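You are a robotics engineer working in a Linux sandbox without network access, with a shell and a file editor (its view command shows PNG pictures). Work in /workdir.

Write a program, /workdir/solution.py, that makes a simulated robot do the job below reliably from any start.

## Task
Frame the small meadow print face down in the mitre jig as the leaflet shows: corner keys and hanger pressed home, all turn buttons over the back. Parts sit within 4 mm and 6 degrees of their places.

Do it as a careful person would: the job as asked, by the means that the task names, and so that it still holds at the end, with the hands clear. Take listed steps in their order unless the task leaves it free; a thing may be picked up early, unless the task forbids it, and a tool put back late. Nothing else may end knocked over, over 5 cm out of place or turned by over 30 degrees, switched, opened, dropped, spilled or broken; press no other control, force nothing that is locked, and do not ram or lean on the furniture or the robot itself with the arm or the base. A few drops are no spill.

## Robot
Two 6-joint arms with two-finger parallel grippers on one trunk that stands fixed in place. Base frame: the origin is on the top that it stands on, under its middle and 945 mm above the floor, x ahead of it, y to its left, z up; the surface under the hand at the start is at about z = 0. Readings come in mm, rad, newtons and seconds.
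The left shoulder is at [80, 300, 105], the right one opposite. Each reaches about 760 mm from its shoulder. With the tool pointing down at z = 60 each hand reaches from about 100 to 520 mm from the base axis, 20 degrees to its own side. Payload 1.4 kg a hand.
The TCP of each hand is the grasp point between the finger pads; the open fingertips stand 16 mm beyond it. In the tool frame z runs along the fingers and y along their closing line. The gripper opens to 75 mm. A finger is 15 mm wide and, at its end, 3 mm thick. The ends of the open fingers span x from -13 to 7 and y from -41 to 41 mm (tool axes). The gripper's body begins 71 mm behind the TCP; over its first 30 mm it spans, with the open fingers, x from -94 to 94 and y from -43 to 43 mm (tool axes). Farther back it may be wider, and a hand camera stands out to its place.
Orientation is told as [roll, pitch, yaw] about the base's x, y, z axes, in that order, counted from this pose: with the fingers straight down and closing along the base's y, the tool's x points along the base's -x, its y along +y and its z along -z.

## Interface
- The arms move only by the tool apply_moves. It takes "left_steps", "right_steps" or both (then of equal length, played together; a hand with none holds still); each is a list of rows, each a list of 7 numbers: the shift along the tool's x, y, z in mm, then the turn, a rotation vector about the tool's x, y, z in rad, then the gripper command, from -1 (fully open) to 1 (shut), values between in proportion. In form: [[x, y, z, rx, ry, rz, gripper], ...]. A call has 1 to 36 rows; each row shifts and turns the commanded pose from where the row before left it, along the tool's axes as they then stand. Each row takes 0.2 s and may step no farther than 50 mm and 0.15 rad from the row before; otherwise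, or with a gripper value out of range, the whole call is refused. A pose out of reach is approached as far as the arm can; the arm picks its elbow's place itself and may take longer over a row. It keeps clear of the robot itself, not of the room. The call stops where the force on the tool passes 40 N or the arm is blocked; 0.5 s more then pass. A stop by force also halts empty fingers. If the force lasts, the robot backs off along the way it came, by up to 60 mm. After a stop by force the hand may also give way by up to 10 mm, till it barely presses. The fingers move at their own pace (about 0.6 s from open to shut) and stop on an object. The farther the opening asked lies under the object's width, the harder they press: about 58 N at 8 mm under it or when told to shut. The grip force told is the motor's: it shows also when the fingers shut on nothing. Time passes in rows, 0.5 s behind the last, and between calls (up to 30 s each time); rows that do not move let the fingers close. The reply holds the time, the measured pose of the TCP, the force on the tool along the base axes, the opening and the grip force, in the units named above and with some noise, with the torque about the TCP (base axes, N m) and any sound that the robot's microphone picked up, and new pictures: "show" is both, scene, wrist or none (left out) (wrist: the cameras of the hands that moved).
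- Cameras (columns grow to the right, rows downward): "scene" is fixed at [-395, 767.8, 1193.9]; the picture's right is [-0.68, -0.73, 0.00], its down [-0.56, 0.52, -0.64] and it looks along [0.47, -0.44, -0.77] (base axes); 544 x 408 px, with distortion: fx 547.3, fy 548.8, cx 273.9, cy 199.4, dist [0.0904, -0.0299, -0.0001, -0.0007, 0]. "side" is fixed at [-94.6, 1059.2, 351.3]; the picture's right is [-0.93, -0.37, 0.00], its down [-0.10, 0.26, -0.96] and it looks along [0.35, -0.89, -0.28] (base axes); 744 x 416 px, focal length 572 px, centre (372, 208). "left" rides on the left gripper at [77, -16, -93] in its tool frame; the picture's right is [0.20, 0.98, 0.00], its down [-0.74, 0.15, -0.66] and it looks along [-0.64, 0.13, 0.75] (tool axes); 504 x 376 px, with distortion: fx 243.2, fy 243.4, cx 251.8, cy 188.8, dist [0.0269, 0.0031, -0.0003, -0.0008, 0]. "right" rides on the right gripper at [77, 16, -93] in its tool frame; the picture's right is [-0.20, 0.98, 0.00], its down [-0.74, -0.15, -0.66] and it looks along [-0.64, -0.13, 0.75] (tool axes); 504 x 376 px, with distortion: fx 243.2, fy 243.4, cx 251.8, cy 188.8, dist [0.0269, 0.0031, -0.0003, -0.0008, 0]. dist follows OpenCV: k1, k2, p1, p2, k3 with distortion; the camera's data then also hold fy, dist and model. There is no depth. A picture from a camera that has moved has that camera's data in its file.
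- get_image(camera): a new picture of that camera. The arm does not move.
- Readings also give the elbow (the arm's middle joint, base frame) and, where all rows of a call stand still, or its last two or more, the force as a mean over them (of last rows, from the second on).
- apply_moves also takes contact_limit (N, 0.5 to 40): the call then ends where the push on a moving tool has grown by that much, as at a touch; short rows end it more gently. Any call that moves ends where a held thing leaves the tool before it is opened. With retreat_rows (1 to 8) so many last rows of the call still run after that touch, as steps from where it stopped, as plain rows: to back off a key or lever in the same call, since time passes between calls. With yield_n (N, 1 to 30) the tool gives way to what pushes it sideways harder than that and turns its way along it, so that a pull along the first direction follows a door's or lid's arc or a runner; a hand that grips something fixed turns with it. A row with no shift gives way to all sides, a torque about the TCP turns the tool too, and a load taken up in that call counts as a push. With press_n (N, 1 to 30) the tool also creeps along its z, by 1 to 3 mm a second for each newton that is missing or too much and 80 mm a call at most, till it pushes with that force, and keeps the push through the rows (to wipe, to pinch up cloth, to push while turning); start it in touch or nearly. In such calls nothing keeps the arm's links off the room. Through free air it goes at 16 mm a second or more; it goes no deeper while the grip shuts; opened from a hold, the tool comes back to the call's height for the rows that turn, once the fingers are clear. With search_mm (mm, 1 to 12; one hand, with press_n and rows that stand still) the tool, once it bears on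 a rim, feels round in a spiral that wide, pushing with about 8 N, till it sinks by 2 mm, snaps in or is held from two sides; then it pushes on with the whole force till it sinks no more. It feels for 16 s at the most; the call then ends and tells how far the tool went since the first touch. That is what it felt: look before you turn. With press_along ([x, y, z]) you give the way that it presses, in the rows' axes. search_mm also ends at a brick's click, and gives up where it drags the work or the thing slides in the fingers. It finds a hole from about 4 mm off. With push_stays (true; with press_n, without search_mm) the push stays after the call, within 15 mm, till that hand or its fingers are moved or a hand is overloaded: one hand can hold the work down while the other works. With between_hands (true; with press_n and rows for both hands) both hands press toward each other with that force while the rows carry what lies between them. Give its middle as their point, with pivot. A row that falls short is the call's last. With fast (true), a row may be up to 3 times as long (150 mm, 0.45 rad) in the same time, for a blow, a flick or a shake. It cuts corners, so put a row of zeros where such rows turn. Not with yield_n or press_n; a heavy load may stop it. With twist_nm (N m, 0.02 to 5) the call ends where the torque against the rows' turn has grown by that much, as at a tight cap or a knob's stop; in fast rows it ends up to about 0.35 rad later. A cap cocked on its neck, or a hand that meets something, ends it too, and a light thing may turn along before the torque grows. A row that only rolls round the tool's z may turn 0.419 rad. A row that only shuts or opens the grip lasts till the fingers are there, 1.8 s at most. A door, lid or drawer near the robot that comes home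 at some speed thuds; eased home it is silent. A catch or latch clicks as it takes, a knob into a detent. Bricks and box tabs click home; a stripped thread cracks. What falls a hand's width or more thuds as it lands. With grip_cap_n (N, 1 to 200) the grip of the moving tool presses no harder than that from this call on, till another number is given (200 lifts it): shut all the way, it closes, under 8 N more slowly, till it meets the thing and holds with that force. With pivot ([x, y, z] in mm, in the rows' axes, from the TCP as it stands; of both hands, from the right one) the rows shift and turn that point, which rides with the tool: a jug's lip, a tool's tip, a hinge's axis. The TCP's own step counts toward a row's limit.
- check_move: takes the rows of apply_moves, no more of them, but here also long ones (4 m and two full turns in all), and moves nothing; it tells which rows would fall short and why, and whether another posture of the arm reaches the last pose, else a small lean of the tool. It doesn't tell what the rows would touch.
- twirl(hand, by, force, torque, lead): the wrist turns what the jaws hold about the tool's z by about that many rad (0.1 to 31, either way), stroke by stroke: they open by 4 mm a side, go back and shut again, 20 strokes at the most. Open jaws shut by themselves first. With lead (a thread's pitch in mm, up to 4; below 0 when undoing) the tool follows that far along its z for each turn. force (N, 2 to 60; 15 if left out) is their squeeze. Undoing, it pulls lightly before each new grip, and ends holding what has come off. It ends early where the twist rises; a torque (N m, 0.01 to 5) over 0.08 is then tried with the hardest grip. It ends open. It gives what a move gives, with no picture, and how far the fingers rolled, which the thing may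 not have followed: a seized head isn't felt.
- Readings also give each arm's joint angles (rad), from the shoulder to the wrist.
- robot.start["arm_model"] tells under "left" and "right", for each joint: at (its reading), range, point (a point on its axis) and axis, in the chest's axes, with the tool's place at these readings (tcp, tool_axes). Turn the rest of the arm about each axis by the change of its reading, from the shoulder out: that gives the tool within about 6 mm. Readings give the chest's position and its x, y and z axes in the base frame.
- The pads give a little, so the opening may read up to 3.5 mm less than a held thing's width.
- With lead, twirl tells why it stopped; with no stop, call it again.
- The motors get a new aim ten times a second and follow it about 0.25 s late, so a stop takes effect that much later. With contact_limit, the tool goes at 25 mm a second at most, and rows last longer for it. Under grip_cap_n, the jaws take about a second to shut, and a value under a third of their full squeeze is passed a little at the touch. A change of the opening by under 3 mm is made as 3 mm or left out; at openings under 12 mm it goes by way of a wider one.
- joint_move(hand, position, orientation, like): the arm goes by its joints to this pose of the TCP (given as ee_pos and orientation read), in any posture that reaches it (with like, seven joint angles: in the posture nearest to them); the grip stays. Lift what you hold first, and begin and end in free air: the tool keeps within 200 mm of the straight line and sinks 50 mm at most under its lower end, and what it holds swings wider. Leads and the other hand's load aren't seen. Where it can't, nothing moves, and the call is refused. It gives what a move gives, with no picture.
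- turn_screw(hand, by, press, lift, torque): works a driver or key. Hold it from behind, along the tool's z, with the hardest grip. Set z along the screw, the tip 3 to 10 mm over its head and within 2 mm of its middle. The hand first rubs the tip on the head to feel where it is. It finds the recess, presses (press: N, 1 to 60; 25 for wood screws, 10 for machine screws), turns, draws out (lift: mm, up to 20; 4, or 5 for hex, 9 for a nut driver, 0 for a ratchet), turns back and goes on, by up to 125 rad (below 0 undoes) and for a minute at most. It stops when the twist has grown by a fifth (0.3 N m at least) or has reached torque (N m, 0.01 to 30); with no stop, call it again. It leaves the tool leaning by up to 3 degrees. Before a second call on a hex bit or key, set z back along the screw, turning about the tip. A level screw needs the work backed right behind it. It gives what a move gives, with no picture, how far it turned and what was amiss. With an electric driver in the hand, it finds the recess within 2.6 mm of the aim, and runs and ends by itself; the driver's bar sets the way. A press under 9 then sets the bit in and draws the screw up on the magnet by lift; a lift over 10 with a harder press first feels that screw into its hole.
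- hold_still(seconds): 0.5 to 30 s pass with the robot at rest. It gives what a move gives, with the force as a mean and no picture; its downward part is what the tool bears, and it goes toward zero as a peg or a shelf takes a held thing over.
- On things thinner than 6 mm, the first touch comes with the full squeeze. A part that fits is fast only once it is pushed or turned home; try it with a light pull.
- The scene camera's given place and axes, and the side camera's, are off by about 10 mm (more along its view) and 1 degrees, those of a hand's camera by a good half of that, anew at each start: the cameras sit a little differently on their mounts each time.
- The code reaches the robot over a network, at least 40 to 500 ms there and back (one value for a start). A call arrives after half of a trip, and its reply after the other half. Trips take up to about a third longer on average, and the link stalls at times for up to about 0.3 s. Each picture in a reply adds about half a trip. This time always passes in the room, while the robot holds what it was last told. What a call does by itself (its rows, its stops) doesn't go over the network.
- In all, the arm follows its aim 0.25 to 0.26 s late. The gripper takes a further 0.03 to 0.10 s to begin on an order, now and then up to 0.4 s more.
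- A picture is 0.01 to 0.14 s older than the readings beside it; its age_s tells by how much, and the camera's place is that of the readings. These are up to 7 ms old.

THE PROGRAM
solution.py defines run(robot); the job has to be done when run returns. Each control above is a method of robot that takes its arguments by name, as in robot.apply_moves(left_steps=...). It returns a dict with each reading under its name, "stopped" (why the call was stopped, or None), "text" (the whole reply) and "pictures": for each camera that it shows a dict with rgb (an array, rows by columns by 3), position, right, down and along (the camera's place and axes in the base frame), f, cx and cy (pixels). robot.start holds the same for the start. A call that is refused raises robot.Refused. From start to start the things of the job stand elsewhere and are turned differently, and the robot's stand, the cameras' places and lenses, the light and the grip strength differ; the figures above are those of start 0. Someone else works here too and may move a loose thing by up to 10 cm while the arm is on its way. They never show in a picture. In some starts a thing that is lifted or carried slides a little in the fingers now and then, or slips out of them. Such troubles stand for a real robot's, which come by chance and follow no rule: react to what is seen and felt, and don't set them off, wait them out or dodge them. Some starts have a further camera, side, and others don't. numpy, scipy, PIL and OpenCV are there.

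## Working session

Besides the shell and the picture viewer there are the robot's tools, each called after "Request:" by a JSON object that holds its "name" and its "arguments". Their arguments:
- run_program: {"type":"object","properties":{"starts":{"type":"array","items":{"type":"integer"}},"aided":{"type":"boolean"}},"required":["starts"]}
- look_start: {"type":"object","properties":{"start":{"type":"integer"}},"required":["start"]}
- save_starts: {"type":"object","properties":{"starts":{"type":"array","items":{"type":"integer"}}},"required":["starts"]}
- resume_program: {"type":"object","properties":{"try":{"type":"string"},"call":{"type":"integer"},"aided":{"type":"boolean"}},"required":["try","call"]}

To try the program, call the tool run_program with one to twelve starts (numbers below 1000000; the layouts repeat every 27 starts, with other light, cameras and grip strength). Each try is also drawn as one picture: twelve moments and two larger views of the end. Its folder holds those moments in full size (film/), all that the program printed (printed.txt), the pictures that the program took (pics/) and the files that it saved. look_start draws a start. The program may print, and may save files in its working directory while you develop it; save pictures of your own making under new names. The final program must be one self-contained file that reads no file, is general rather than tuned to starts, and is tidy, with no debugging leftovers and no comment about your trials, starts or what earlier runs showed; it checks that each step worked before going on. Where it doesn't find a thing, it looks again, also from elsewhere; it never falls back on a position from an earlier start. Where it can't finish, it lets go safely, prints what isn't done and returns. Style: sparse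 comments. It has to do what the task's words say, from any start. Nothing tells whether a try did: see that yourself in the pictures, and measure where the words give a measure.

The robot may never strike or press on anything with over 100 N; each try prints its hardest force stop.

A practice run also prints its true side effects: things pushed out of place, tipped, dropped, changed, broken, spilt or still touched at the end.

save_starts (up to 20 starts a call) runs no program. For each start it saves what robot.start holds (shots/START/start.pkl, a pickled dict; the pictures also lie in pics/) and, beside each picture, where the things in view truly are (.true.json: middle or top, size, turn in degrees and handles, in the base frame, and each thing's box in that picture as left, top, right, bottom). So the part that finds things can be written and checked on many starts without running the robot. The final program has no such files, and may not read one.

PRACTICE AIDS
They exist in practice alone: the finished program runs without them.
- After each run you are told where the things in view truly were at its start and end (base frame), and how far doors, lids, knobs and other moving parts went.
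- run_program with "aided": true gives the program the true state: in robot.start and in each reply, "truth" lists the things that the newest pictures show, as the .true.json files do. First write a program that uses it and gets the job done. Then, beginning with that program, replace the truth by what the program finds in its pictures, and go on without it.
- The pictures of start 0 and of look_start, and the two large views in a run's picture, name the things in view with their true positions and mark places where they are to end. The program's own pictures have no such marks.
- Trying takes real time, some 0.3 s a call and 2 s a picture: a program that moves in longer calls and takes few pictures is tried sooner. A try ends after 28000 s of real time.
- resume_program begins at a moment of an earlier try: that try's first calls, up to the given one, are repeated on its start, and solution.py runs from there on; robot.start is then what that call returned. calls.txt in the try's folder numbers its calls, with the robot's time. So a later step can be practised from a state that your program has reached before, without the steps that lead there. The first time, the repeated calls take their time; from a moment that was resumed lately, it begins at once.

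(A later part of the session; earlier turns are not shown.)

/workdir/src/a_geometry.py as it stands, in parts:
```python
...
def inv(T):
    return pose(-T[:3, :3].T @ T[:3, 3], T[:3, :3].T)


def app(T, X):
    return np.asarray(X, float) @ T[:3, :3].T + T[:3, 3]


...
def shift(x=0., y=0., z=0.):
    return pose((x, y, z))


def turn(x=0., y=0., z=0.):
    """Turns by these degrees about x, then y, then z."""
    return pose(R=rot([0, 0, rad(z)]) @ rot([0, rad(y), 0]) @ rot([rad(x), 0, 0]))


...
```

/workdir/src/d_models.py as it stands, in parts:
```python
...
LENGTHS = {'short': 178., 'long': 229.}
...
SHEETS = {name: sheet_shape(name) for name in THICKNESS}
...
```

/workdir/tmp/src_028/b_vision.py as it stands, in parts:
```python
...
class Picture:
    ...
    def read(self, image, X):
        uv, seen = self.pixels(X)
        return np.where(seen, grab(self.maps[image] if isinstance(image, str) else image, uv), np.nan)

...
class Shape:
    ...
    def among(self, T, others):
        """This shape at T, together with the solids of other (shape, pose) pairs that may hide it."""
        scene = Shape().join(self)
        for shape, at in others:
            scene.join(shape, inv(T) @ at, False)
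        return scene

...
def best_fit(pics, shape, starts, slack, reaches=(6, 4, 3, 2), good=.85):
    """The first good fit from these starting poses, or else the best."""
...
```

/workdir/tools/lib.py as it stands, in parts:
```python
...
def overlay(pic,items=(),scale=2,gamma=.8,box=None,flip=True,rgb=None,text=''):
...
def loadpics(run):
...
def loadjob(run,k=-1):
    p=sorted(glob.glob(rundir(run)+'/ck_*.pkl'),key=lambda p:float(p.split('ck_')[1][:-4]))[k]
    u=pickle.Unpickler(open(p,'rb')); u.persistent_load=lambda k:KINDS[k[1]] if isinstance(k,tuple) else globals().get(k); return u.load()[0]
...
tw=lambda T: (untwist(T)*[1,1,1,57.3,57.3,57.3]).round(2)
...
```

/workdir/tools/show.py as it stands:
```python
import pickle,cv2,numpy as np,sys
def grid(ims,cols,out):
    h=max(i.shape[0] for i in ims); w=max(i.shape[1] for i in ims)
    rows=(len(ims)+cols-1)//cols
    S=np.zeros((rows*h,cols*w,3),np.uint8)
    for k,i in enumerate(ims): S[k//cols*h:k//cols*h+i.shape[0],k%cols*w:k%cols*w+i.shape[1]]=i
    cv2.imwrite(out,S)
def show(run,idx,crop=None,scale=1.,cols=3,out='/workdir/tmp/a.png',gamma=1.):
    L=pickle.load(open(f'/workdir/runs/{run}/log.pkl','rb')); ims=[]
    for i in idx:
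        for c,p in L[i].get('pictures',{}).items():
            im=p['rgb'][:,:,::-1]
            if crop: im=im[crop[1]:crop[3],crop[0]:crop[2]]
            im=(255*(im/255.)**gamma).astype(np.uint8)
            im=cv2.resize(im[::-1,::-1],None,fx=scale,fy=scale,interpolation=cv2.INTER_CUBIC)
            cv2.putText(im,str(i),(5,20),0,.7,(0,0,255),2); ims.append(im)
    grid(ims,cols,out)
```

```bash
cd /workdir && cat src/b_vision.py src/z_dev.py tools/lib.py tools/ed.py
```

```text
# ---------------------------------------------------------------- pictures and model fitting

def grab(im, uv):
    shape = uv.shape[:-1]
    uv = uv.reshape(shape[0], -1, 2).astype(np.float32)
    out = cv2.remap(im, uv[..., 0], uv[..., 1], cv2.INTER_LINEAR, borderMode=cv2.BORDER_REPLICATE)
    return out.reshape(shape + im.shape[2:])


def covered(D, balls):
    """Which rays from the origin meet one of these balls (x, y, z, radius)."""
    C = balls[:, :3]
    return (D @ C.T / norm(D, axis=-1)[..., None] > np.sqrt(np.maximum((C * C).sum(1) - balls[:, 3] ** 2, 0))).any(-1)


class Picture:
    """A hand camera's picture, with maps of how much each pixel looks like each material."""

    def __init__(self, data, mount, opening, T=np.eye(4)):
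        self.f = np.array([data['f'], data.get('fy', data['f'])])
        self.c = np.array([data['cx'], data['cy']])
        self.k = np.array(data.get('dist', np.zeros(5)), float)
        self.T, self.mount, self.opening = T, mount, opening
        self.im = data['rgb'].astype(np.float32)
        self.size = np.array(self.im.shape[1::-1])
        own = self.hand_mask()
        grey = np.median(self.im[cv2.erode(own, np.ones((15, 15))) > 0], 0) + 4
        self.hidden = cv2.dilate(own, np.ones((7, 7))).astype(np.float32)
        smooth = (cv2.GaussianBlur(self.im, (0, 0), .7) + 4) * grey.mean() / grey * [.985, .985, 1.03]
        r, g, b = np.log(smooth).transpose(2, 0, 1).astype(np.float32)
        self.red, self.warm, self.light = r - g, g - b, g - np.log(grey.mean())
        yellow = np.maximum(ramp(g - b, .42, .62) * ramp(r - g, .62, .52), ramp(g - b - 1.5 * abs(r - g), .1, .2)) * ramp(r - g, -.15, -.05)
        self.maps = {
            'blue': ramp(b - r, .2, .36),
            'yellow': yellow,
            'wood': ramp(r - g - .7 * np.clip(g - b, -.06, .1), .075, .155) * (1 - yellow),
            'finger': ramp(self.light, .62, .42) * ramp(np.hypot(r - g, g - b + .04), .2, .12),
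        }
        self.maps['solid'] = self.maps['wood'] + yellow
        self.maps['metal'] = 1 - self.maps['solid']
        self.maps['slot'], self.maps['paper'] = -self.light, 2 * self.light
        glare = ramp(cv2.GaussianBlur(self.im, (0, 0), .7).max(2), 205, 225) * ramp(g - b, -.02, .02)
        pale = np.maximum(glare, .45 * ramp(g - b, .12, .26))
        self.maps['brass'] = np.maximum(yellow, pale * cv2.dilate(cv2.erode(yellow, np.ones((2, 2))), np.ones((25, 25))))

    def project(self, X):
        x, y = X[..., 0] / X[..., 2], X[..., 1] / X[..., 2]
        r, k = np.minimum(x * x + y * y, 3), self.k
        g = 1 + r * (k[0] + r * (k[1] + r * k[4]))
        return np.stack([x * g + 2 * k[2] * x * y + k[3] * (r + 2 * x * x),
                         y * g + k[2] * (r + 2 * y * y) + 2 * k[3] * x * y], -1) * self.f + self.c

    def ray(self, uv):
        uv = np.asarray(uv, float)
        X = np.concatenate([(uv - self.c) / self.f, np.ones(uv.shape[:-1] + (1,))], -1)
        for _ in range(4):
            X[..., :2] += (uv - self.project(X)) / self.f
        return X

    def on_level(self, uv, z):
        d = self.ray(uv) @ self.T[:3, :3].T
        return self.T[:3, 3] + d * ((z - self.T[2, 3]) / np.minimum(d[..., 2:], -1e-3))

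    def pixels(self, X):
        """Pixels of points in the base frame, and which of them are in sight."""
        C = app(inv(self.T), X)
        front = C[..., 2] > 15
        C[..., 2] = np.maximum(C[..., 2], 15)
        uv = self.project(C)
        return uv, front & (uv > 3).all(-1) & (uv < self.size - 4).all(-1) & (grab(self.hidden, uv) < .5)

    def read(self, image, X):
        uv, seen = self.pixels(X)
        return np.where(seen, grab(self.maps[image] if isinstance(image, str) else image, uv), np.nan)

    def hand_mask(self):
        mask = np.zeros(self.im.shape[:2], np.uint8)
        parts = [(P + [0, self.opening / 2, 0]) * [1, s, 1] for P in FINGER_PARTS for s in (1, -1)]
        parts.append(np.array([(x, y, z) for x, z in ((9, -58), (9, -90), (-60, -58), (-60, -100))
                               for y in (-self.opening / 2 - 27, self.opening / 2 + 27)]))
        for P in parts:
            uv = self.project(app(inv(self.mount), P))
            cv2.fillConvexPoly(mask, cv2.convexHull(uv.round().astype(np.int32)), 1)
        return mask

    def hide(self, balls):
        D = self.ray(np.stack(np.meshgrid(np.arange(2, self.size[0], 4), np.arange(2, self.size[1], 4)), -1))
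        mask = covered(D, moved(inv(self.T), balls)).astype(np.float32)
        self.hidden = np.maximum(self.hidden, cv2.resize(mask, tuple(self.size)))

    def blobs(self, material, least):
        mask = (self.maps[material] > .5) & (self.hidden < .5)
        n, labels, stats, _ = cv2.connectedComponentsWithStats(mask.astype(np.uint8))
        return [np.argwhere(labels == i)[:, ::-1].astype(float) for i in range(1, n) if stats[i, 4] >= least]


def hull(V):
    e = ConvexHull(V).equations
    return e[np.unique(e.round(4), axis=0, return_index=True)[1]]


def cast(H, origin, D, grow=0.):
    """Distance along each ray to a convex solid."""
    d = D @ H[:, :3].T
    t = -(H[:, :3] @ origin + H[:, 3] - grow) / np.where(abs(d) < 1e-9, 1e-9, d)
    near, far = np.where(d < 0, t, -np.inf).max(-1), np.where(d >= 0, t, np.inf).min(-1)
    return np.where((near < far) & (near > 0), near, np.inf)


def ring(points, z):
    return [(x, y, z) for x, y in points]


def rect(x0, x1, y0, y1, inset=0.):
    (x0, x1), (y0, y1) = sorted((x0, x1)), sorted((y0, y1))
    return [(x0 + inset, y0 + inset), (x1 - inset, y0 + inset), (x1 - inset, y1 - inset), (x0 + inset, y1 - inset)]


def circle(r, x=0., y=0., n=16):
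    return [(x + r * np.cos(a), y + r * np.sin(a)) for a in np.arange(n) * 2 * np.pi / n]


def prism(points, z0, z1):
    return ring(points, z0), ring(points, z1)


class Shape:
    """Convex solids of known materials; their outlines are what is matched in pictures."""

    def __init__(self):
        self.edges, self.kinds, self.solids = np.zeros((0, 2, 3)), np.array([], str), []

    def add(self, material, *rings, edges=True):
        rings = [np.array(r, float) for r in rings]
        self.solids.append((hull(np.vstack(rings)), material))
        if edges:
            E = [(r[i - 1], r[i]) for r in rings for i in range(len(r))]
            E += [pair for a, b in zip(rings, rings[1:]) for pair in zip(a, b)]
            self.edges = np.concatenate([self.edges, [e for e in E if norm(e[1] - e[0]) > .1]])
            self.kinds = np.concatenate([self.kinds, [material] * (len(self.edges) - len(self.kinds))])
        return self

    def join(self, other, T=np.eye(4), edges=True):
        self.solids += [(H @ inv(T), m) for H, m in other.solids]
        if edges:
            self.edges = np.concatenate([self.edges, app(T, other.edges)])
            self.kinds = np.concatenate([self.kinds, other.kinds])
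        return self

    def among(self, T, others):
        """This shape at T, together with the solids of other (shape, pose) pairs that may hide it."""
        scene = Shape().join(self)
        for shape, at in others:
            scene.join(shape, inv(T) @ at, False)
        return scene

    def seen_material(self, T, D):
        """Material met by camera rays D; T takes the shape into the camera's frame."""
        origin, D = inv(T)[:3, 3], D @ T[:3, :3]
        depth = [cast(H, origin, D) for H, _ in self.solids] + [np.full(len(D), 1e9)]
        return np.array([m for _, m in self.solids] + ['none'])[np.argmin(depth, 0)]

    def outline(self, pic, T, gap=3.):
        """Visible points where a material ends: points, pixels, outward normals, their edges' numbers."""
        ends = app(T, self.edges)
        ends[..., 2] = np.maximum(ends[..., 2], 15)
        count = np.clip(norm(pic.project(ends[:, 1]) - pic.project(ends[:, 0]), axis=1) / gap, 1, 100).astype(int)
        i = np.repeat(np.arange(len(count)), count)
        t = np.concatenate([(np.arange(n) + .5) / n for n in count])
        along = self.edges[i, 1] - self.edges[i, 0]
        X = self.edges[i, 0] + along * t[:, None]
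        C = app(T, X)
        C[:, 2] = np.maximum(C[:, 2], 1)
        uv = pic.project(C)
        d = pic.project(C + along @ T[:3, :3].T * 1e-4) - uv
        N = d[:, ::-1] * [1, -1] / (norm(d, axis=1)[:, None] + 1e-12)
        ok = (C[:, 2] > 15) & (uv > 4).all(1) & (uv < pic.size - 5).all(1) & (grab(pic.hidden, uv) < .5)
        origin = inv(T)[:3, 3]
        depth = norm(X - origin, axis=1)
        for H, _ in self.solids:
            ok[ok] = cast(H, origin, (X[ok] - origin) / depth[ok, None], -.03) > depth[ok] - .4
        X, uv, N, i = X[ok], uv[ok], N[ok], i[ok]
        a, b, far_a, far_b = [self.seen_material(T, pic.ray(uv + k * N)) == self.kinds[i] for k in (-.3, .3, -2, 2)]
        ok = (a != b) & (far_a == a) & (far_b == b)
        return X[ok], uv[ok], (N * np.where(a, 1, -1)[:, None])[ok], i[ok]


def find_edges(pic, uv, N, kinds, reach, avoid_hand=True):
    """Seeks along each normal for the step at which the material ends."""
    ks = np.arange(-reach - 3, reach + 3.01, .5)
    P = uv[:, None] + ks[None, :, None] * N[:, None]
    side = N[:, None, ::-1] * [1, -1]
    colour = (grab(pic.im, P) + grab(pic.im, P + side) + grab(pic.im, P - side)) / 3
    step = norm(colour[:, 8:-4] - colour[:, 4:-8], axis=2)
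    inside = np.zeros(P.shape[:2], np.float32)
    for kind in set(kinds):
        inside[kinds == kind] = grab(pic.maps[kind], P[kinds == kind]) if kind in pic.maps else -.1 * ks
    score = np.sqrt(step) * np.clip(inside[:, 2:-10] - inside[:, 11:-1], 0, 1) * np.exp(-.5 * (ks[6:-6] / reach) ** 2)
    if avoid_hand:
        score *= grab(pic.hidden, P[:, 6:-6]) < .5
    score[:, 1:-1] *= (step[:, 1:-1] >= step[:, 2:]) & (step[:, 1:-1] > step[:, :-2])
    k, j = score[:, 1:-1].argmax(1) + 1, np.arange(len(uv))
    a, b, c = step[j, k - 1], step[j, k], step[j, k + 1]
    offset = ks[6:-6][k] + np.clip(.25 * (a - c) / np.minimum(a - 2 * b + c, -1e-6), -.5, .5)
    return score[j, k] > 1.3, uv + offset[:, None] * N


class Fit:
    """Pose of a shape in some pictures; slack is the expected error in x, y, z (mm) and about them (degrees)."""

    def __init__(self, pics, shape, T, slack, reaches=(10, 6, 3, 2)):
        slack = np.r_[slack[:3], rad(slack[3:])]
        free = slack > 0
        x = np.zeros(free.sum())
        self.T, self.share, self.count = T, 0., 0

        def posed(x):
            v = np.zeros(6)
            v[free] = x
            return T @ twist(v)

        for reach in reaches:
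            found, sought, met, weights = [], [], [], []
            for pic in pics:
                X, uv, N, i = shape.outline(pic, inv(pic.T) @ posed(x))
                if len(X):
                    kinds = shape.kinds[i]
                    ok, at = find_edges(pic, uv, N, kinds, reach)
                    weights += list(1 / (.1 * np.bincount(i[ok])[i[ok]] + .2))  # the points of one edge err together
                    found.append((pic, inv(pic.T), X[ok], N[ok], at[ok]))
                    sought += list(kinds)
                    met += list(kinds[ok])
            if sum(len(f[2]) for f in found) < 8:
                self.share, self.count = 0., 0
                return

            def errors(x):
                P = posed(x)
                return np.concatenate([((pic.project(app(C @ P, X)) - at) * N).sum(1) for pic, C, X, N, at in found])

            x, r, self.information = robust_fit(errors, x, reach / 4, slack[free], weights=np.array(weights))
            self.T, self.count = posed(x), int((abs(r) < 1).sum())
            met = np.array(met)[abs(r) < 1]
            self.share = min([self.count / len(sought)] + [((met == k).sum() + 8) / sought.count(k) + .1 for k in set(sought)])


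def best_fit(pics, shape, starts, slack, reaches=(6, 4, 3, 2), good=.85):
    """The first good fit from these starting poses, or else the best."""
    best = None
    for T in starts:
        fit = Fit(pics, shape, T, slack, reaches)
        best = fit if best is None or fit.share > best.share + .02 else best
        if best.share > good:
            break
    return best


# ---------------------------------------------------------------- the gripper as its camera sees it

FINGER_OUTER = np.array([(5.2, 3.67, 12.1), (5.4, 7.49, -10.4), (5.4, 8.59, -14.4), (5.7, 17.86, -37), (5.2, 24, -50.8)])
FINGER_INNER = np.array([(3.5, .56, 15.2), (-5.7, .6, 15.5), (-9.5, .59, 11.9), (-18.7, .5, .9), (-34.5, 1.56, -16.6),
                         (-50.3, 2.6, -34.7)])
FINGER_PARTS = [np.array([(5.5, 0, 16), (-6, 0, 16), (5.5, 3, 16), (-6, 3, 16), (5.5, 0, -14), (5.5, 8.6, -14),
                          (-32, 1, -14), (-32, 6, -14)]),
                np.array([(5.5, 0, -14), (5.5, 8.6, -14), (-32, 1, -14), (5.5, 1, -62), (5.5, 25, -62), (5.5, 24, -50),
                          (-72, 3, -58)])]
TIP = 16.


def nominal_mount(side):
    along = np.array([-.644, .133 * side, .753])
    right = np.array([along[1], -along[0], 0]) / norm(along[:2])
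    along /= norm(along)
    return pose((77, -16 * side, -93), np.stack([right, np.cross(along, right), along], 1))


def fit_mount(pics, side):
    """The camera's pose on the gripper, from the outlines of the empty fingers."""
    x, t = np.zeros(6), (np.arange(12)[:, None] + .5) / 12
    for reach in (45, 30, 20, 10, 5, 3, 2):
        found, T = [], inv(nominal_mount(side) @ twist(x))
        for pic, sign, (line, out) in itertools.product(pics, (1, -1), ((FINGER_OUTER, 1), (FINGER_INNER, -1))):
            line = (line + [0, pic.opening / 2, 0]) * [1, sign, 1]
            X = np.vstack([a + (b - a) * t for a, b in zip(line, line[1:])])
            uv = pic.project(app(T, X))
            d = pic.project(app(T, X + np.repeat(np.diff(line, axis=0), len(t), 0) * 1e-3)) - uv
            N = d[:, ::-1] * [1, -1] / norm(d, axis=1)[:, None]
            N *= np.sign(N[:, :1]) * sign * out
            ok, at = find_edges(pic, uv, N, np.full(len(X), 'finger'), reach, False)
            ok &= (at > 2).all(1) & (at < pic.size - 3).all(1)
            found.append((pic, X[ok], N[ok], at[ok]))

        def errors(x):
            T = inv(nominal_mount(side) @ twist(x))
            return np.concatenate([((pic.project(app(T, X)) - at) * N).sum(1) for pic, X, N, at in found])

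        x, r, H = robust_fit(errors, x, reach / 4, np.r_[[6.] * 3, [.015] * 3] / max(1, reach / 5))
    return nominal_mount(side) @ twist(x), (abs(r) < 1).sum() / (216 * len(pics))


# ---------------------------------------------------------------- development harness
import pickle, glob, os, io, traceback, time as _time
np.set_printoptions(precision=2, suppress=True, linewidth=170)
_log = open('log.txt', 'w', buffering=1)
_S = dict(calls=0, pics=0, job=None)
def say(*a): print(f"[{_S['calls']} p{_S['pics']}]", *[round(x, 2) if isinstance(x, float) else x for x in a], file=_log)
def tw(T): return untwist(T) * [1, 1, 1, 57.3, 57.3, 57.3]
class _Proxy:
    def __init__(s, r): s.r = r; s.start = r.start; s.Refused = r.Refused
    def __getattr__(s, n):
        f = getattr(s.r, n)
        def g(**k):
            _S['calls'] += 1
            try: r = f(**k)
            except s.Refused as e:
                say('REFUSED', n, e); raise
            odd = {a: b for a, b in r.items() if b and not any(w in a for w in ('ee_pos', 'orientation', 'force', 'torque', 'opening', 'joint', 'elbow', 'chest', 'text', 'time', 'pictures', 'truth'))}
            if odd: say('ODD', n, {a: b for a, b in k.items() if 'steps' not in a}, str(odd)[:400])
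            return r
        return g
_look = Arm.look
def _logged_look(self):
    pic = _look(self); _S['pics'] += 1
    if _S['pics'] > _S.get('most', 999): raise RuntimeError('too many pictures')
    d = dict(pic.data); d['rgb'] = cv2.imencode('.png', d['rgb'])[1]
    with open('pics.pkl', 'ab') as f: pickle.dump((_S['pics'], self.side, d, pic.mount, pic.opening, pic.T, self.q, self.way), f)
    return pic
Arm.look = _logged_look
class _Keep:
    def __init__(s, data): s.data = data
class _P(pickle.Pickler):
    def persistent_id(s, o):
        if isinstance(o, _Proxy): return 'robot'
        if isinstance(o, type) and globals().get(o.__name__) is o and o.__module__ == _P.__module__: return o.__name__
        if isinstance(o, Kind): return ('kind', o.name)
def checkpoint(job, name):
    job.call('hold_still', seconds=.5)
    for a in job.arms: a.picture = _Keep(a.picture.data)
    with open(f"ck_{job.reply['time']:.1f}.pkl", 'wb') as f: _P(f).dump((job, _S['calls']))
    say('CHECKPOINT', name, 't', job.reply['time'])
def restore(robot):
    for p in sorted(glob.glob("/workdir/runs/*/ck_*.pkl"))[::-1]:
        if abs(float(p.split('ck_')[1][:-4]) - robot.start['time']) > 2.5: continue
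        u = pickle.Unpickler(open(p, 'rb')); u.persistent_load = lambda k: robot if k == 'robot' else KINDS[k[1]] if isinstance(k, tuple) else globals().get(k)
        job, n = u.load()
        if 'left_ee_pos' not in robot.start or norm(np.array(job.reply['left_ee_pos']) - robot.start['left_ee_pos']) + norm(np.array(job.reply['right_ee_pos']) - robot.start['right_ee_pos']) < 2:
            _S['calls'] = n; say('restored', p); return job
    raise RuntimeError('no checkpoint at %s' % robot.start['time'])
def dev_run(robot, cls, body):
    robot = _Proxy(robot); t = _time.time(); c = _time.process_time()
    job = restore(robot) if robot.start['time'] > 0 else cls(robot)
    _S['job'] = job
    try: body(job)
    except Exception:
        say(traceback.format_exc()); print(traceback.format_exc().strip().split(chr(10))[-1][-100:])
    say('END real', _time.time() - t, 'cpu', _time.process_time() - c)
import glob,pickle,sys,json,time
sys.path[:0]=['/workdir/tools']
for _f in sorted(glob.glob('/workdir/src/[a-y]_*.py')): exec(compile(open(_f).read(),_f,'exec'))
np.set_printoptions(precision=2, suppress=True, linewidth=170)
from show import grid
def overlay(pic,items=(),scale=2,gamma=.8,box=None,flip=True,rgb=None,text=''):
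    src=np.clip(pic.im if rgb is None else rgb,0,255)
    im=cv2.resize((255*(src[:,:,::-1]/255)**gamma).astype(np.uint8),None,fx=scale,fy=scale,interpolation=cv2.INTER_CUBIC)
    for shape,T in items:
        uv=shape.outline(pic,inv(pic.T)@T,gap=3/scale*1.5)[1] if isinstance(shape,Shape) else pic.pixels(app(T,shape))[0]
        for u in (uv+.5)*scale-.5:
            if 0<=u[0]<im.shape[1]-1 and 0<=u[1]<im.shape[0]-1: im[int(u[1]+.5),int(u[0]+.5)]=(0,255,0)
    if box is not None:
        if len(box)==2:
            c=pic.pixels(np.array([box[0]],float))[0][0]; h=box[1]; c=np.clip(c,h,pic.size-h); box=[c[0]-h,c[1]-h,c[0]+h,c[1]+h]
        b=(np.array(box)*scale).astype(int); im=im[b[1]:b[3],b[0]:b[2]]
    im=np.ascontiguousarray(im[::-1,::-1] if flip else im)
    if text: cv2.putText(im,str(text),(4,18),0,.6,(0,0,255),2)
    return im
def mapview(pic):
    m=pic.maps; return (m['blue'][...,None]*[0,0,255]+m['yellow'][...,None]*[255,255,0]+m['wood'][...,None]*[200,0,0]+m['finger'][...,None]*[0,110,0]+pic.hidden[...,None]*[40,40,40]).astype(np.float32)
def qof(r,c): return joints_for(1 if c=='left' else -1,pose(r[c+'_ee_pos'],Rotation.from_euler('xyz',r[c+'_orientation']).as_matrix()@DOWN))
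def oldpics(run,cal='006_start4'):
    xs,Jg,mounts,_=pickle.load(open('/workdir/tmp/cal.pkl','rb'))[cal]; L=pickle.load(open(f'/workdir/runs/{run}/log.pkl','rb')); out={}
    for i,r in enumerate(L):
        for c,d in r.get('pictures',{}).items():
            sd=1 if c=='left' else -1; q=qof(r,c)
            out[i]=Picture(d,mounts[sd],r[c+'_opening'],Calibration(sd,xs[sd]).pose(q,np.clip((q-qof(L[i-1],c))/.002,-1,1))@mounts[sd])
    return out,Jg
def rectify(pic,T,x0,x1,y0,y1,res,gamma=.7,ticks=5):
    X,Y=np.meshgrid(np.arange(x0,x1,res),np.arange(y1,y0,-res)); uv=pic.pixels(app(T,np.stack([X,Y,0*X],-1)))[0].astype(np.float32)
    im=cv2.remap(pic.im,uv[...,0],uv[...,1],cv2.INTER_CUBIC); im=(255*(np.clip(im[:,:,::-1],0,255)/255)**gamma).astype(np.uint8)
    if ticks:
        for x in np.arange(np.ceil(x0/ticks)*ticks,x1,ticks):
            for y in np.arange(np.ceil(y0/ticks)*ticks,y1,ticks): cv2.circle(im,(int((x-x0)/res+.5),int((y1-y)/res+.5)),2 if x==0 or y==0 else 1,(0,255,0),-1)
    return im
def shapefit(make,P,names,views,reaches=(4,3,2,2),slack=(3,3,3,2,2,2),sig=2.):
    """views: [pics,T]; make(P) must keep its edges in order."""
    P=np.array(P,float); sig=np.ones(len(P))*sig
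    for reach in reaches:
        S=make(P); dE=[(make(P+e*.01).edges-S.edges)/.01 for e in np.eye(len(P))]; A=np.diag(1/sig**2); B=np.zeros(len(P)); al=[]
        for v in views:
            v[1]=Fit(v[0],S,v[1],slack,(reach,reach)).T; T=v[1]; Js=[];Jp=[];R=[]
            for pic in v[0]:
                C=inv(pic.T)@T; X,uv,N,k=S.outline(pic,C,2.); k=S.kinds[k]
                if not len(X): continue
                ok,at=find_edges(pic,uv,N,k,reach); X,N,at=X[ok],N[ok],at[ok]
                a=S.edges[:,0]; d=S.edges[:,1]-a; t=np.clip(((X[:,None]-a)*d).sum(2)/(d*d).sum(1),0,1); i=norm(a+t[...,None]*d-X[:,None],axis=2).argmin(1); t=t[np.arange(len(i)),i][:,None]
                f=lambda C,X:((pic.project(app(C,X))-at)*N).sum(1); r=f(C,X); R.append(r)
                Jp.append(np.stack([(f(C@twist(e*1e-4),X)-r)/1e-4 for e in np.eye(6)],1)); Js.append(np.stack([(f(C,X+.01*(D[i,0]*(1-t)+D[i,1]*t))-r)/.01 for D in dE],1))
            if not R: continue
            r=np.concatenate(R); w=np.sqrt(1/(1+(r/(reach/4))**2))[:,None]; Jp=np.vstack(Jp)*w; Js=np.vstack(Js)*w; s=np.r_[slack[:3],rad(slack[3:])]+1e-6
            Hp=Jp.T@Jp+np.diag(1/s**2); K=Js.T@Jp@np.linalg.inv(Hp); A+=Js.T@Js-K@Jp.T@Js; B+=Js.T@(r*w[:,0])-K@Jp.T@(r*w[:,0]); al.append(r)
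        P=P-np.linalg.solve(A,B); al=np.concatenate(al)
    print(len(al),'med',np.median(abs(al)).round(3),dict(zip(names.split(),P.round(2).tolist())),'sd',np.sqrt(np.diag(np.linalg.inv(A))).round(2))
    return P
def rundir(run):
    import os
    return f'/workdir/runs/{run}' if os.path.isdir(f'/workdir/runs/{run}') else sorted(glob.glob(f'/workdir/runs/{run}*'))[0]
def loadpics(run):
    run=rundir(run); out={}
    class Lazy(dict):
        def __getitem__(s,i):
            n,side,d,m,o,T,q,way=dict.__getitem__(s,i); d=dict(d); d['rgb']=cv2.imdecode(d['rgb'],1); p=Picture(d,m,o,T); p.side,p.q,p.way,p.data=side,q,way,d; return p
    out=Lazy()
    with open(run+'/pics.pkl','rb') as f:
        while True:
            try: x=pickle.load(f); out[x[0]]=x
            except EOFError: return out
def loadjob(run,k=-1):
    p=sorted(glob.glob(rundir(run)+'/ck_*.pkl'),key=lambda p:float(p.split('ck_')[1][:-4]))[k]
    u=pickle.Unpickler(open(p,'rb')); u.persistent_load=lambda k:KINDS[k[1]] if isinstance(k,tuple) else globals().get(k); return u.load()[0]
def sheet(run,idx,scale=.8,cols=4,gamma=.8,out='/workdir/tmp/a.png'):
    P=loadpics(run); grid([overlay(P[i],scale=scale,gamma=gamma,text=i) for i in idx if i in P],cols,out)
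def truth(start):
    out=[]
    for f in glob.glob(f'/workdir/shots/{start if start<30 else start%27}/pics/*.true.json'):
        t=json.load(open(f))
        for x in (t if isinstance(t,list) else t['things']):
            k=x.get('centre')
            if not any(y['name']==x['name'] and y.get('centre')==k for y in out): out.append(x)
    return out
def rehide(p,job):
    a=job.left if p.side>0 else job.right
    for x in job.arms: x.load=None
    p.hide(a.balls(p.q)[-14:]); return p
def near_truth(t,start):
    c=app(t.T,(np.mean(t.kind.extent[:2]),0,0)); b=min((x for x in truth(start) if 'size' in x),key=lambda x:norm(np.array(x['centre'][:2])-c[:2]))
    return b['name'],(c[:2]-b['centre'][:2]).round(1),round(wrap(yaw_of(t.T)-b['yaw']),1)
class _Keep: pass
say=lambda *a:None
tw=lambda T: (untwist(T)*[1,1,1,57.3,57.3,57.3]).round(2)
checkpoint=say
def edgeview(p,shape,T,reach,box,scale=4,gamma=.6):
    X,uv,N,k=shape.outline(p,inv(p.T)@T); ok,at=find_edges(p,uv,N,shape.kinds[k],reach)
    im=overlay(p,[],scale=scale,gamma=gamma,flip=False)
    for u,a,o in zip(uv,at,ok):
        u=((u+.5)*scale).astype(int); a=((a+.5)*scale).astype(int)
        cv2.circle(im,tuple(u),1,(0,255,0) if o else (255,0,255),-1)
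        if o: cv2.line(im,tuple(u),tuple(a),(0,0,255),1)
    b=np.array(box)*scale
    return np.ascontiguousarray(im[b[1]:b[3],b[0]:b[2]][::-1,::-1])
def sub(f,a,b,n=1):
    f='/workdir/src/'+f if '/' not in f else f
    s=open(f).read(); assert s.count(a)>=1,(f,a); assert n==0 or s.count(a)==n,(f,a,s.count(a)); open(f,'w').write(s.replace(a,b))
def between(f,a,b,new):
    """replaces from a (inclusive) up to b (exclusive; None: the end)"""
    f='/workdir/src/'+f if '/' not in f else f
    s=open(f).read(); assert s.count(a)==1,(f,a,s.count(a)); i=s.index(a); j=len(s) if b is None else s.index(b,i+1); open(f,'w').write(s[:i]+new+s[j:])
```

```bash
cd /workdir && ls runs | tail -12 && grep -n -A60 "handed glazing" runs/029_start13/log.txt | cut -c1-220 | head -90
```

```text
028_start7
028_start8
029_start1
029_start11
029_start12
029_start13
029_start25
029_start3
029_start6
029_start7
029_start8
029_start9
196:[511 p78] CHECKPOINT handed glazing t 958.7
197-[517 p79] anchor 0.88 45 [ 1.28  0.93  0.06 -0.   -0.02  0.03]
198-[517 p79] sheet 0.91 222 [ 2.13  3.21  0.15 -0.   -0.03  0.3 ]
199-[520 p80] anchor 0.94 45 [ 1.27  0.92 -0.03 -0.01 -0.01  0.01]
200-[520 p80] sheet 0.93 242 [ 0.35 -0.41 -1.27 -0.19 -0.15 -0.11]
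201-[524 p80] settled [-64.55 -84.06  25.1   62.45 -84.37  25.56]
202-[526 p80] settled [-63.13 -84.44  19.16  63.86 -84.89  20.38]
203-[528 p80] settled [-63.41 -87.29  12.05  63.59 -87.74  11.94]
204-[532 p80] settled [-64.18 -86.77   7.84  62.82 -87.45   7.34]
205-[534 p81] anchor 0.98 44 [ 1.17  0.99  0.08  0.01 -0.02  0.03]
206-[534 p81] sheet 0.95 143 [ 0.53  0.15  0.29  0.01 -0.21  0.09]
207-[534 p81] edge [-63.51  63.49] [-86.74 -87.4 ] [7.9  7.89] [-0.3  1.   0.6]
208-[536 p81] ramp 21.64 [-0.3   1.96 -0.68  0.21  0.32 -0.29] [23.35 69.49 28.43 23.69 46.53 47.73]
209-[540 p82] anchor 0.98 44 [ 1.14  0.76 -0.01  0.02 -0.02  0.03]
210-[540 p82] bare 17 32 [0. 0. 0. 0. 0. 0.]
211-[544 p82] rubbed [-1.5   0.4  -4.72 -1.06 -0.63 -0.09] [3.8 2.  7.2]
212-[548 p83] anchor 0.64 43 [ 0.77  0.96  0.22  0.01  0.02 -0.06]
213-[548 p83] bare 16 29 [0. 0. 0. 0. 0. 0.]
214-[551 p83] rubbed [-1.03  0.18 -4.77 -0.94 -0.19  0.03] [4.  2.2 7.6]
215-[555 p84] anchor 0.99 68 [ 0.15  1.07  0.11  0.02  0.01 -0.03]
216-[555 p84] bare 13 30 [0. 0. 0. 0. 0. 0.]
217-[558 p84] rubbed [-1.47  1.47 -4.89 -1.   -0.74  0.17] [3.6 2.4 7.9]
218-[562 p85] anchor 0.9 27 [ 0.39  0.09  0.14  0.01 -0.   -0.02]
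219-[562 p85] bare 17 27 [0. 0. 0. 0. 0. 0.]
220-[562 p85] leaving
221-[562 p85] Traceback (most recent call last):
222-  File "solution.py", line 2119, in body
223-    getattr(job, name)(); job.done.append(name); checkpoint(job, name)
224-    ~~~~~~~~~~~~~~~~~~^^
225-  File "solution.py", line 1934, in lay_sheets
226-    self.lay_sheet(name, level)
227-    ~~~~~~~~~~~~~~^^^^^^^^^^^^^
228-  File "solution.py", line 1920, in lay_sheet
229-    self.lay_in(name, level)
230-    ~~~~~~~~~~~^^^^^^^^^^^^^
231-  File "solution.py", line 1927, in lay_in
232-    self.seat(name, level)
233-    ~~~~~~~~~^^^^^^^^^^^^^
234-  File "solution.py", line 1914, in seat
235-    raise Failed(f'the {name} does not lie flat in the frame')
236-<run_path>.Failed: the glazing does not lie flat in the frame
237-
238-[563 p85] Traceback (most recent call last):
239-  File "solution.py", line 2108, in dev_run
240-    try: body(job)
241-         ~~~~^^^^^
242-  File "solution.py", line 2119, in body
243-    getattr(job, name)(); job.done.append(name); checkpoint(job, name)
244-    ~~~~~~~~~~~~~~~~~~^^
245-  File "solution.py", line 1934, in lay_sheets
246-    self.lay_sheet(name, level)
247-    ~~~~~~~~~~~~~~^^^^^^^^^^^^^
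248-  File "solution.py", line 1920, in lay_sheet
249-    self.lay_in(name, level)
250-    ~~~~~~~~~~~^^^^^^^^^^^^^
251-  File "solution.py", line 1927, in lay_in
252-    self.seat(name, level)
253-    ~~~~~~~~~^^^^^^^^^^^^^
254-  File "solution.py", line 1914, in seat
255-    raise Failed(f'the {name} does not lie flat in the frame')
256-<run_path>.Failed: the glazing does not lie flat in the frame
```

```bash
cd /workdir && grep -h -E " (ramp|edge) " runs/029_start*/log.txt | cut -c1-200 | head -70
```

```text
[465 p74] edge [-63.31  63.68] [-87.35 -88.77] [8.68 7.97] [-1.5  1.3  1.3]
[467 p74] ramp 16.16 [-0.26  0.65 -0.78  0.29 -0.   -0.45] [29.31 73.5  28.83 29.69 50.54 48.13]
[519 p79] edge [-63.91  63.08] [-87.28 -88.89] [10.78 10.56] [-1.9  0.5  1.2]
[521 p79] ramp 16.21 [-0.66  2.2   0.3   0.13  0.17 -0.37] [27.8  75.31 26.16 28.12 52.41 45.54]
[568 p84] edge [-62.66  64.34] [-87.51 -88.14] [11.92 12.45] [-0.2  1.2  0.4]
[570 p84] ramp 16.75 [ 0.46  1.01 -1.26  0.14 -0.04 -0.45] [27.39 75.11 28.05 27.67 52.25 47.48]
[619 p89] edge [-63.35  63.65] [-87.28 -87.63] [14.26 14.07] [ 2.6 -1.4  0. ]
[621 p89] ramp 16.36 [-0.98  2.07 -0.71 -0.11  0.12 -0.35] [28.48 75.18 28.18 28.68 52.17 47.44]
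[525 p74] edge [-64.2   62.76] [-85.34 -88.47] [9.52 8.78] [ 1.5  2.  -0.4]
[527 p74] ramp 20.42 [-1.   -2.71 -1.54  0.75 -0.64 -0.17] [29.83 67.77 31.65 29.77 45.15 51.35]
[578 p79] edge [-62.48  64.48] [-85.28 -88.23] [10.05 10.44] [-2.3 -2.6  0.5]
[580 p79] ramp 16.21 [-2.24 -3.29 -0.8   0.57 -0.75  0.05] [30.38 72.04 30.56 30.48 49.27 50.09]
[631 p84] edge [-62.87  64.11] [-86.96 -89.03] [13.36 12.95] [ 1.1  1.5 -2.3]
[633 p84] ramp 17.77 [-0.96 -2.61 -1.33  0.43 -0.53  0.29] [26.74 71.22 30.92 26.57 48.48 50.48]
[711 p92] edge [-64.11  62.85] [-85.57 -88.49] [15.67 14.41] [-1.  -0.1  0.4]
[713 p92] ramp 19.23 [-1.48 -2.85 -1.15  0.42 -0.54  0.2 ] [27.66 69.94 31.25 27.45 47.13 50.72]
[759 p97] edge [-65.19  61.81] [-85.19 -86.58] [19.25 18.99] [ 0.1  1.  -2.4]
[779 p99] edge [-61.61  65.37] [-85.16 -87.15] [18.63 19.17] [ 1.3  1.7 -1.6]
[797 p101] edge [-64.91  62.07] [-85.72 -87.39] [20.7  19.29] [ 1.3  1.5 -2.9]
[799 p101] ramp 18.62 [-0.09 -1.72 -0.06  0.39 -0.2  -0.35] [27.4  69.86 30.48 27.53 47.2  50.13]
[534 p81] edge [-63.51  63.49] [-86.74 -87.4 ] [7.9  7.89] [-0.3  1.   0.6]
[536 p81] ramp 21.64 [-0.3   1.96 -0.68  0.21  0.32 -0.29] [23.35 69.49 28.43 23.69 46.53 47.73]
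[485 p74] edge [-62.07  64.91] [-87.29 -89.48] [8.49 8.27] [-0.9  0.8  2.5]
[487 p74] ramp 23.64 [-0.45  0.46  1.07  0.32 -0.3   0.12] [31.83 66.01 27.75 31.9  43.03 47.04]
[528 p79] edge [-62.79  64.21] [-87.37 -88.18] [10.65 10.11] [-0.7  0.6  1.9]
[530 p79] ramp 20.66 [-0.29 -0.39  0.78  0.4  -0.24 -0.19] [24.45 68.59 28.1  24.71 45.82 47.64]
[574 p84] edge [-63.87  63.13] [-87.   -87.76] [12.56 11.99] [-1.8  1.5  0.9]
[576 p84] ramp 22.9 [-1.27  0.66 -0.56  0.46 -0.17 -0.17] [25.64 68.87 28.64 25.68 46.07 48.14]
[635 p91] edge [-63.9  63.1] [-87.93 -88.45] [14.31 14.4 ] [-2.6  1.   0.8]
[637 p91] ramp 17.88 [ 0.1  -1.25 -1.45  0.39 -0.07  0.29] [40.02 72.09 30.42 39.93 49.27 49.9 ]
[681 p96] edge [-63.5   63.49] [-87.87 -88.3 ] [17.53 18.1 ] [-0.6  1.6  1.2]
[683 p96] ramp 23.71 [ 0.11  0.13 -1.28  0.14 -0.05 -0.04] [24.43 69.94 28.77 24.37 47.25 48.39]
[442 p65] edge [-62.62  64.35] [-86.4  -88.95] [8.39 7.52] [-0.7  1.   0.6]
[444 p65] ramp 19.92 [ 0.08 -2.72 -3.31  0.79 -0.27 -0.08] [27.32 69.75 32.47 27.37 47.01 52.03]
[496 p70] edge [-61.73  65.26] [-86.86 -88.44] [11.99 12.77] [1.5 1.1 0.4]
[517 p72] edge [-64.35  62.61] [-86.88 -90.  ] [ 9.84 10.22] [0.6 0.  0.2]
[519 p72] ramp 19.66 [-0.39 -0.5  -1.82  0.65 -0.62 -0.19] [27.96 72.66 28.67 28.16 49.96 48.29]
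[573 p77] edge [-63.05  63.93] [-87.31 -89.12] [12.36 12.15] [-0.7  0.2 -0.5]
[575 p77] ramp 23.21 [ 0.44 -1.07 -1.65  0.53 -0.51  0.42] [27.96 69.43 29.14 27.72 46.55 48.55]
[625 p82] edge [-63.15  63.83] [-87.31 -89.22] [14.35 14.32] [-0.1 -0.5  1.2]
[627 p82] ramp 19.35 [-0.98 -1.16 -1.23  0.54 -0.34  0.26] [30.38 71.61 29.81 30.29 48.76 49.25]
[674 p87] edge [-62.72  64.27] [-86.29 -88.04] [18.6  18.64] [ 0.   0.8 -2.1]
[676 p87] ramp 19.24 [ 0.37 -1.18 -1.63  0.71 -0.58  0.23] [33.39 71.82 30.51 33.28 49.06 50.05]
[533 p80] edge [-62.75  64.21] [-87.49 -90.69] [8.07 7.48] [-1.   1.  -1.4]
[535 p80] ramp 13.6 [-0.36 -1.72 -3.08  0.24 -0.53 -0.25] [48.61 76.08 31.14 48.67 53.33 50.69]
[590 p85] edge [-63.51  63.45] [-86.79 -89.88] [11.03 10.38] [-0.6  0.2  1.2]
[592 p85] ramp 17.59 [ 0.39 -2.13 -0.68  0.36 -0.22  0.28] [25.81 71.57 29.48 25.68 48.71 48.91]
[642 p90] edge [-62.11  64.87] [-87.25 -89.  ] [13.99 12.59] [1.3 1.  0.7]
[644 p90] ramp 18.42 [-1.52 -0.63 -1.81  0.08 -0.66  0.05] [29.91 73.21 29.83 29.89 50.2  49.08]
[696 p95] edge [-62.72  64.26] [-87.19 -89.32] [14.45 13.9 ] [0.7 1.6 0.8]
[698 p95] ramp 17.29 [ 0.67 -0.25  0.21  0.04 -0.09  0.06] [26.7  72.61 28.3  26.63 49.57 47.51]
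[751 p100] edge [-62.6   64.38] [-85.29 -87.36] [19.81 19.97] [ 1.6  1.2 -1.3]
[753 p100] ramp 20.88 [-0.37 -0.75 -1.09  0.48 -0.42 -0.32] [29.63 70.22 30.38 29.8  47.32 49.77]
[491 p73] edge [-63.3   63.69] [-87.52 -89.2 ] [9.1  8.54] [0.1 0.3 2. ]
[493 p73] ramp 19.48 [ 0.15  2.01  1.16  0.38 -0.23 -0.6 ] [29.52 70.76 26.3  29.9  47.87 45.69]
[544 p78] edge [-61.98  65.01] [-87.14 -88.34] [10.14 10.58] [-1.   0.3  1.5]
[561 p80] edge [-63.35  63.64] [-87.28 -88.42] [11.95 11.82] [-1.4 -0.1  1.7]
[563 p80] ramp 20.09 [ 1.32  3.02 -0.07 -0.08  0.44 -0.37] [25.3  73.23 25.55 25.61 50.26 44.85]
[611 p85] edge [-63.95  63.04] [-87.02 -88.4 ] [12.7  12.21] [-2.1 -0.1  1.9]
[613 p85] ramp 19.79 [ 1.01  1.78  0.7   0.36  0.01 -0.35] [25.85 72.46 25.74 26.14 49.54 45.1 ]
[679 p92] edge [-62.48  64.52] [-87.63 -87.74] [14.43 14.67] [-0.6  0.5  1.4]
[681 p92] ramp 18.77 [ 0.32  0.29  0.48  0.42  0.01 -0.67] [27.23 72.09 27.24 27.57 49.31 46.76]
[726 p97] edge [-62.75  64.25] [-89.29 -89.27] [18.1  18.39] [0.2 0.2 1.8]
[728 p97] ramp 19.09 [ 0.06  1.36  0.8   0.24  0.13 -0.63] [27.71 73.93 25.65 28.08 51.2  45.22]
```

```bash
cd /workdir && ls runs/029_start13 runs/029_start13/film | head -50; sed -n 520,545p runs/029_start13/calls.txt | cut -c1-200; rm -f tmp/a.png; cat > tmp/v1.py <<'E'
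exec(open('/workdir/tools/lib.py').read())
P=loadpics('029_start13'); job=loadjob('029_start13')
ims=[]
for i in (80,81,82,83):
    p=P[i]
    ims.append(overlay(p,scale=2,gamma=.6,text=i,box=[60,0,460,376]))
grid(ims,2,'/workdir/tmp/a.png')
E
python tmp/v1.py
```

```text
runs/029_start13:
calls.txt
ck_157.5.pkl
ck_523.8.pkl
ck_920.5.pkl
ck_958.7.pkl
film
film.png
log.txt
pics
pics.pkl
printed.txt
solution.py

runs/029_start13/film:
00_0s.png
01_30s.png
02_67s.png
03_115s.png
04_171s.png
05_236s.png
06_350s.png
07_436s.png
08_607s.png
09_749s.png
10_978s.png
11_1061s.png
520 979.2 s get_image
521 980.7 s apply_moves
522 981.9 s apply_moves
523 983.0 s apply_moves
524 984.1 s apply_moves
525 985.3 s apply_moves
526 986.4 s apply_moves
527 987.5 s apply_moves
528 988.7 s apply_moves
529 989.9 s apply_moves
530 991.0 s apply_moves
531 992.2 s apply_moves
532 993.3 s apply_moves
533 994.3 s apply_moves
534 994.6 s get_image
535 996.5 s apply_moves
536 1000.4 s apply_moves
537 1002.8 s apply_moves
538 1004.5 s apply_moves
539 1005.4 s apply_moves
540 1005.7 s get_image
541 1010.5 s apply_moves
542 1013.2 s apply_moves
543 1015.6 s apply_moves
544 1020.2 s apply_moves
545 1021.9 s apply_moves
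```

View /workdir/tmp/a.png

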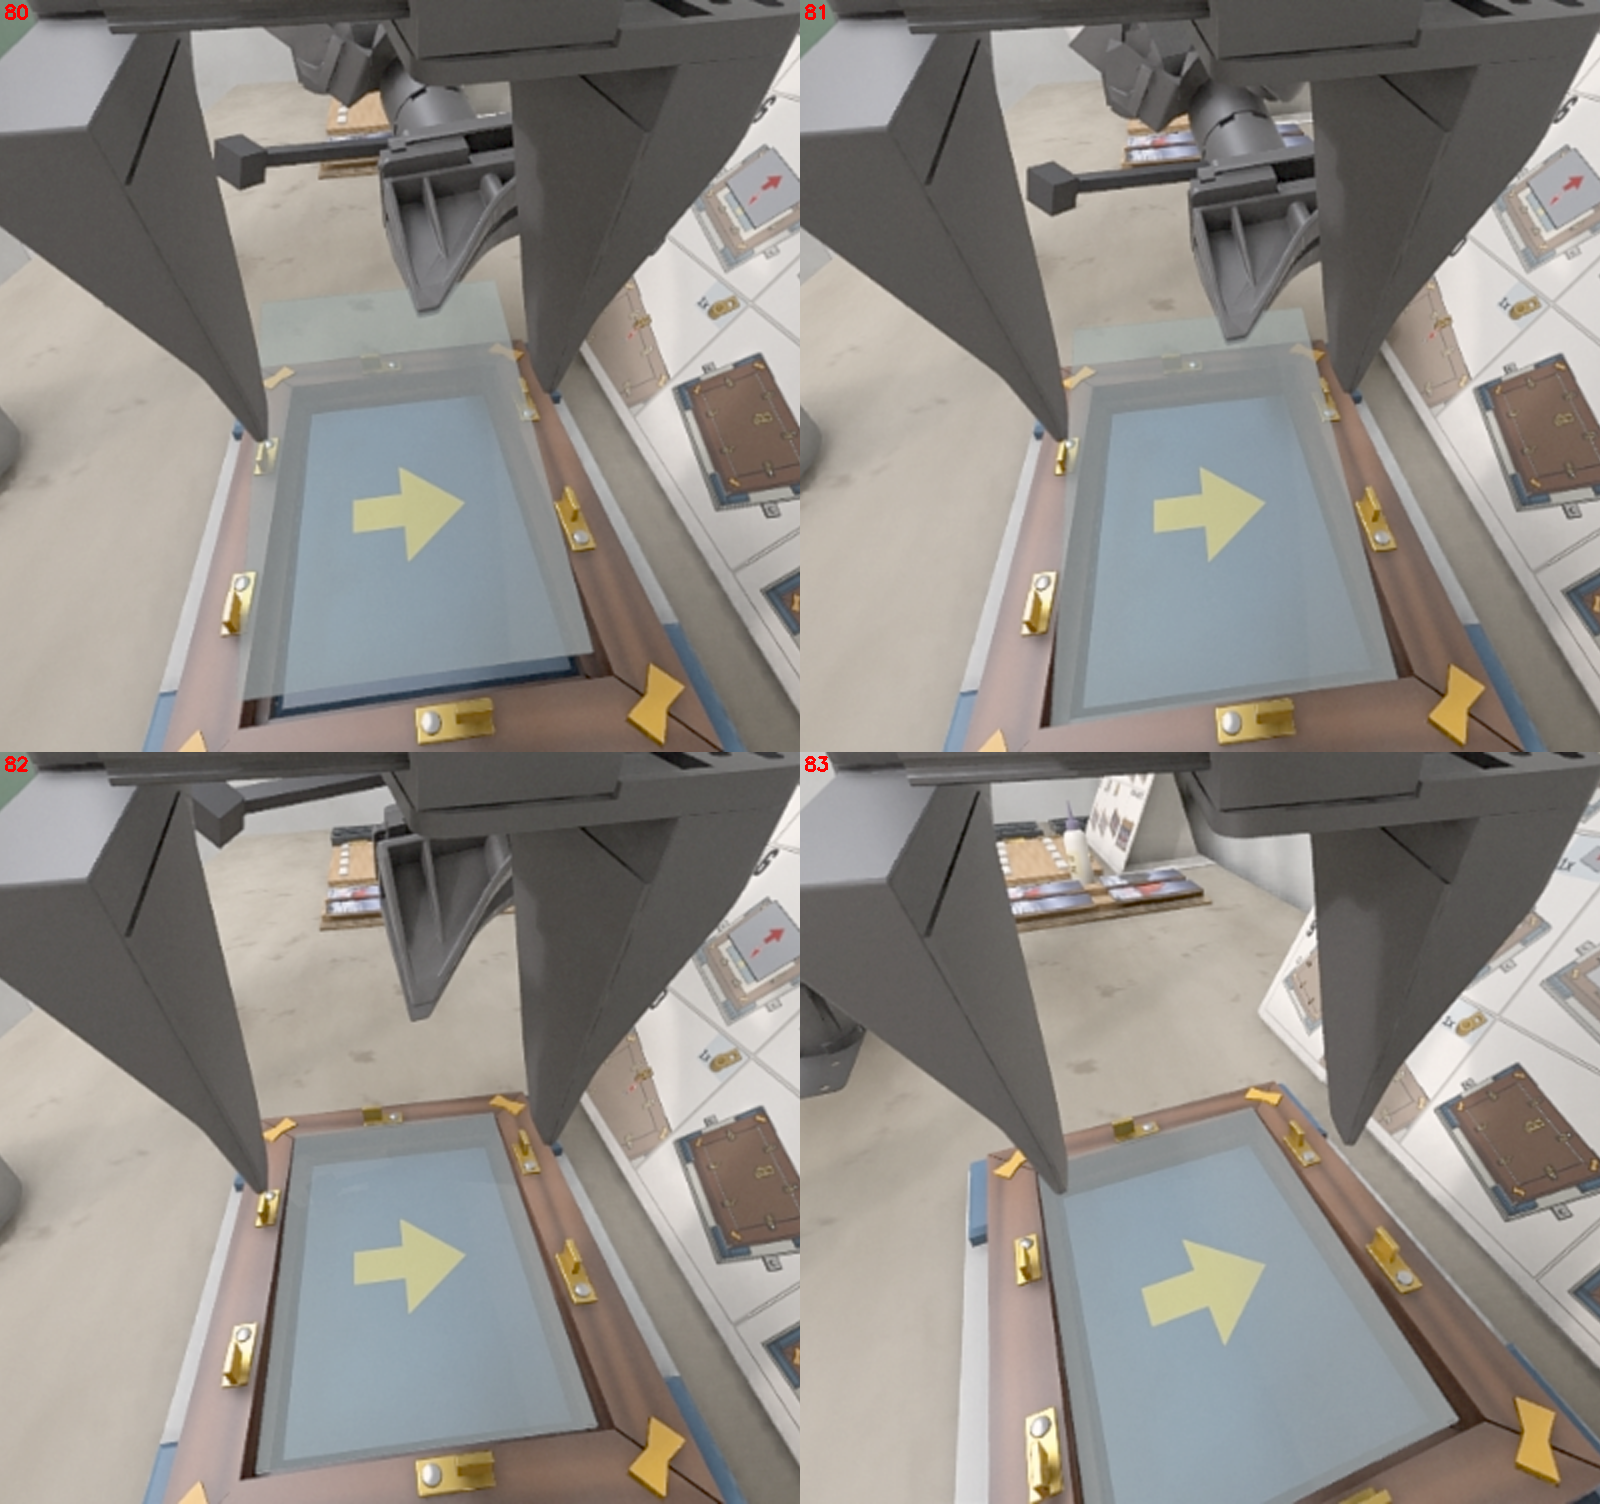

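```bash
cd /workdir && rm -f tmp/a.png; cat > tmp/v1.py <<'E'
exec(open('/workdir/tools/lib.py').read())
P=loadpics('029_start13'); job=loadjob('029_start13')
ims=[]
S=SHEETS['glazing']
for i in (82,83,84,85):
    p=P[i]
    T0=job.jig@shift(-1,4,15)@turn(x=4.6)
    others=[(t.kind.shape,t.T) for t in job.things if t.kind.name in LENGTHS]
    f=best_fit([p],S.among(T0,others),[T0],[2,2,2,1,1,1],(4,3,2,2))
    print(i,f.share,f.count,tw(inv(job.jig)@f.T),app(inv(job.jig)@f.T,[(-63.5,-89,0),(63.5,-89,0),(-63.5,89,0),(63.5,89,0)]).ravel())
    for c in (-60,-86,10),(60,-86,10):
        ims.append(overlay(p,scale=5,gamma=.6,text=i,box=(app(job.jig,c),38)))
grid(ims,4,'/workdir/tmp/a.png')
E
python tmp/v1.py; cat runs/029_start13/printed.txt | tail -30 | cut -c1-300
```

```text
82 0.8894736842105263 169 [-0.62  3.59 17.12  3.94  0.06 -0.18] [-64.4  -85.    11.08  62.6  -85.39  10.94 -63.83  92.58  23.31  63.17  92.18  23.16]
83 0.9941176470588236 169 [-1.54  4.28 17.32  3.74 -0.27 -0.26] [-65.43 -84.23  11.23  61.57 -84.83  11.81 -64.65  93.39  22.84  62.35  92.79  23.41]
84 0.991701244813278 239 [-0.32  4.72 14.99  4.58  0.04 -0.03] [-63.87 -83.97   7.93  63.13 -84.03   7.84 -63.77  93.47  22.14  63.23  93.4   22.05]
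85 0.935251798561151 130 [-0.81  4.4  14.23  5.03  0.13  0.14] [-64.11 -84.42   6.56  62.89 -84.1    6.3  -64.52  92.9   22.17  62.48  93.22  21.9 ]
<run_path>.Failed: the glazing does not lie flat in the frame
```

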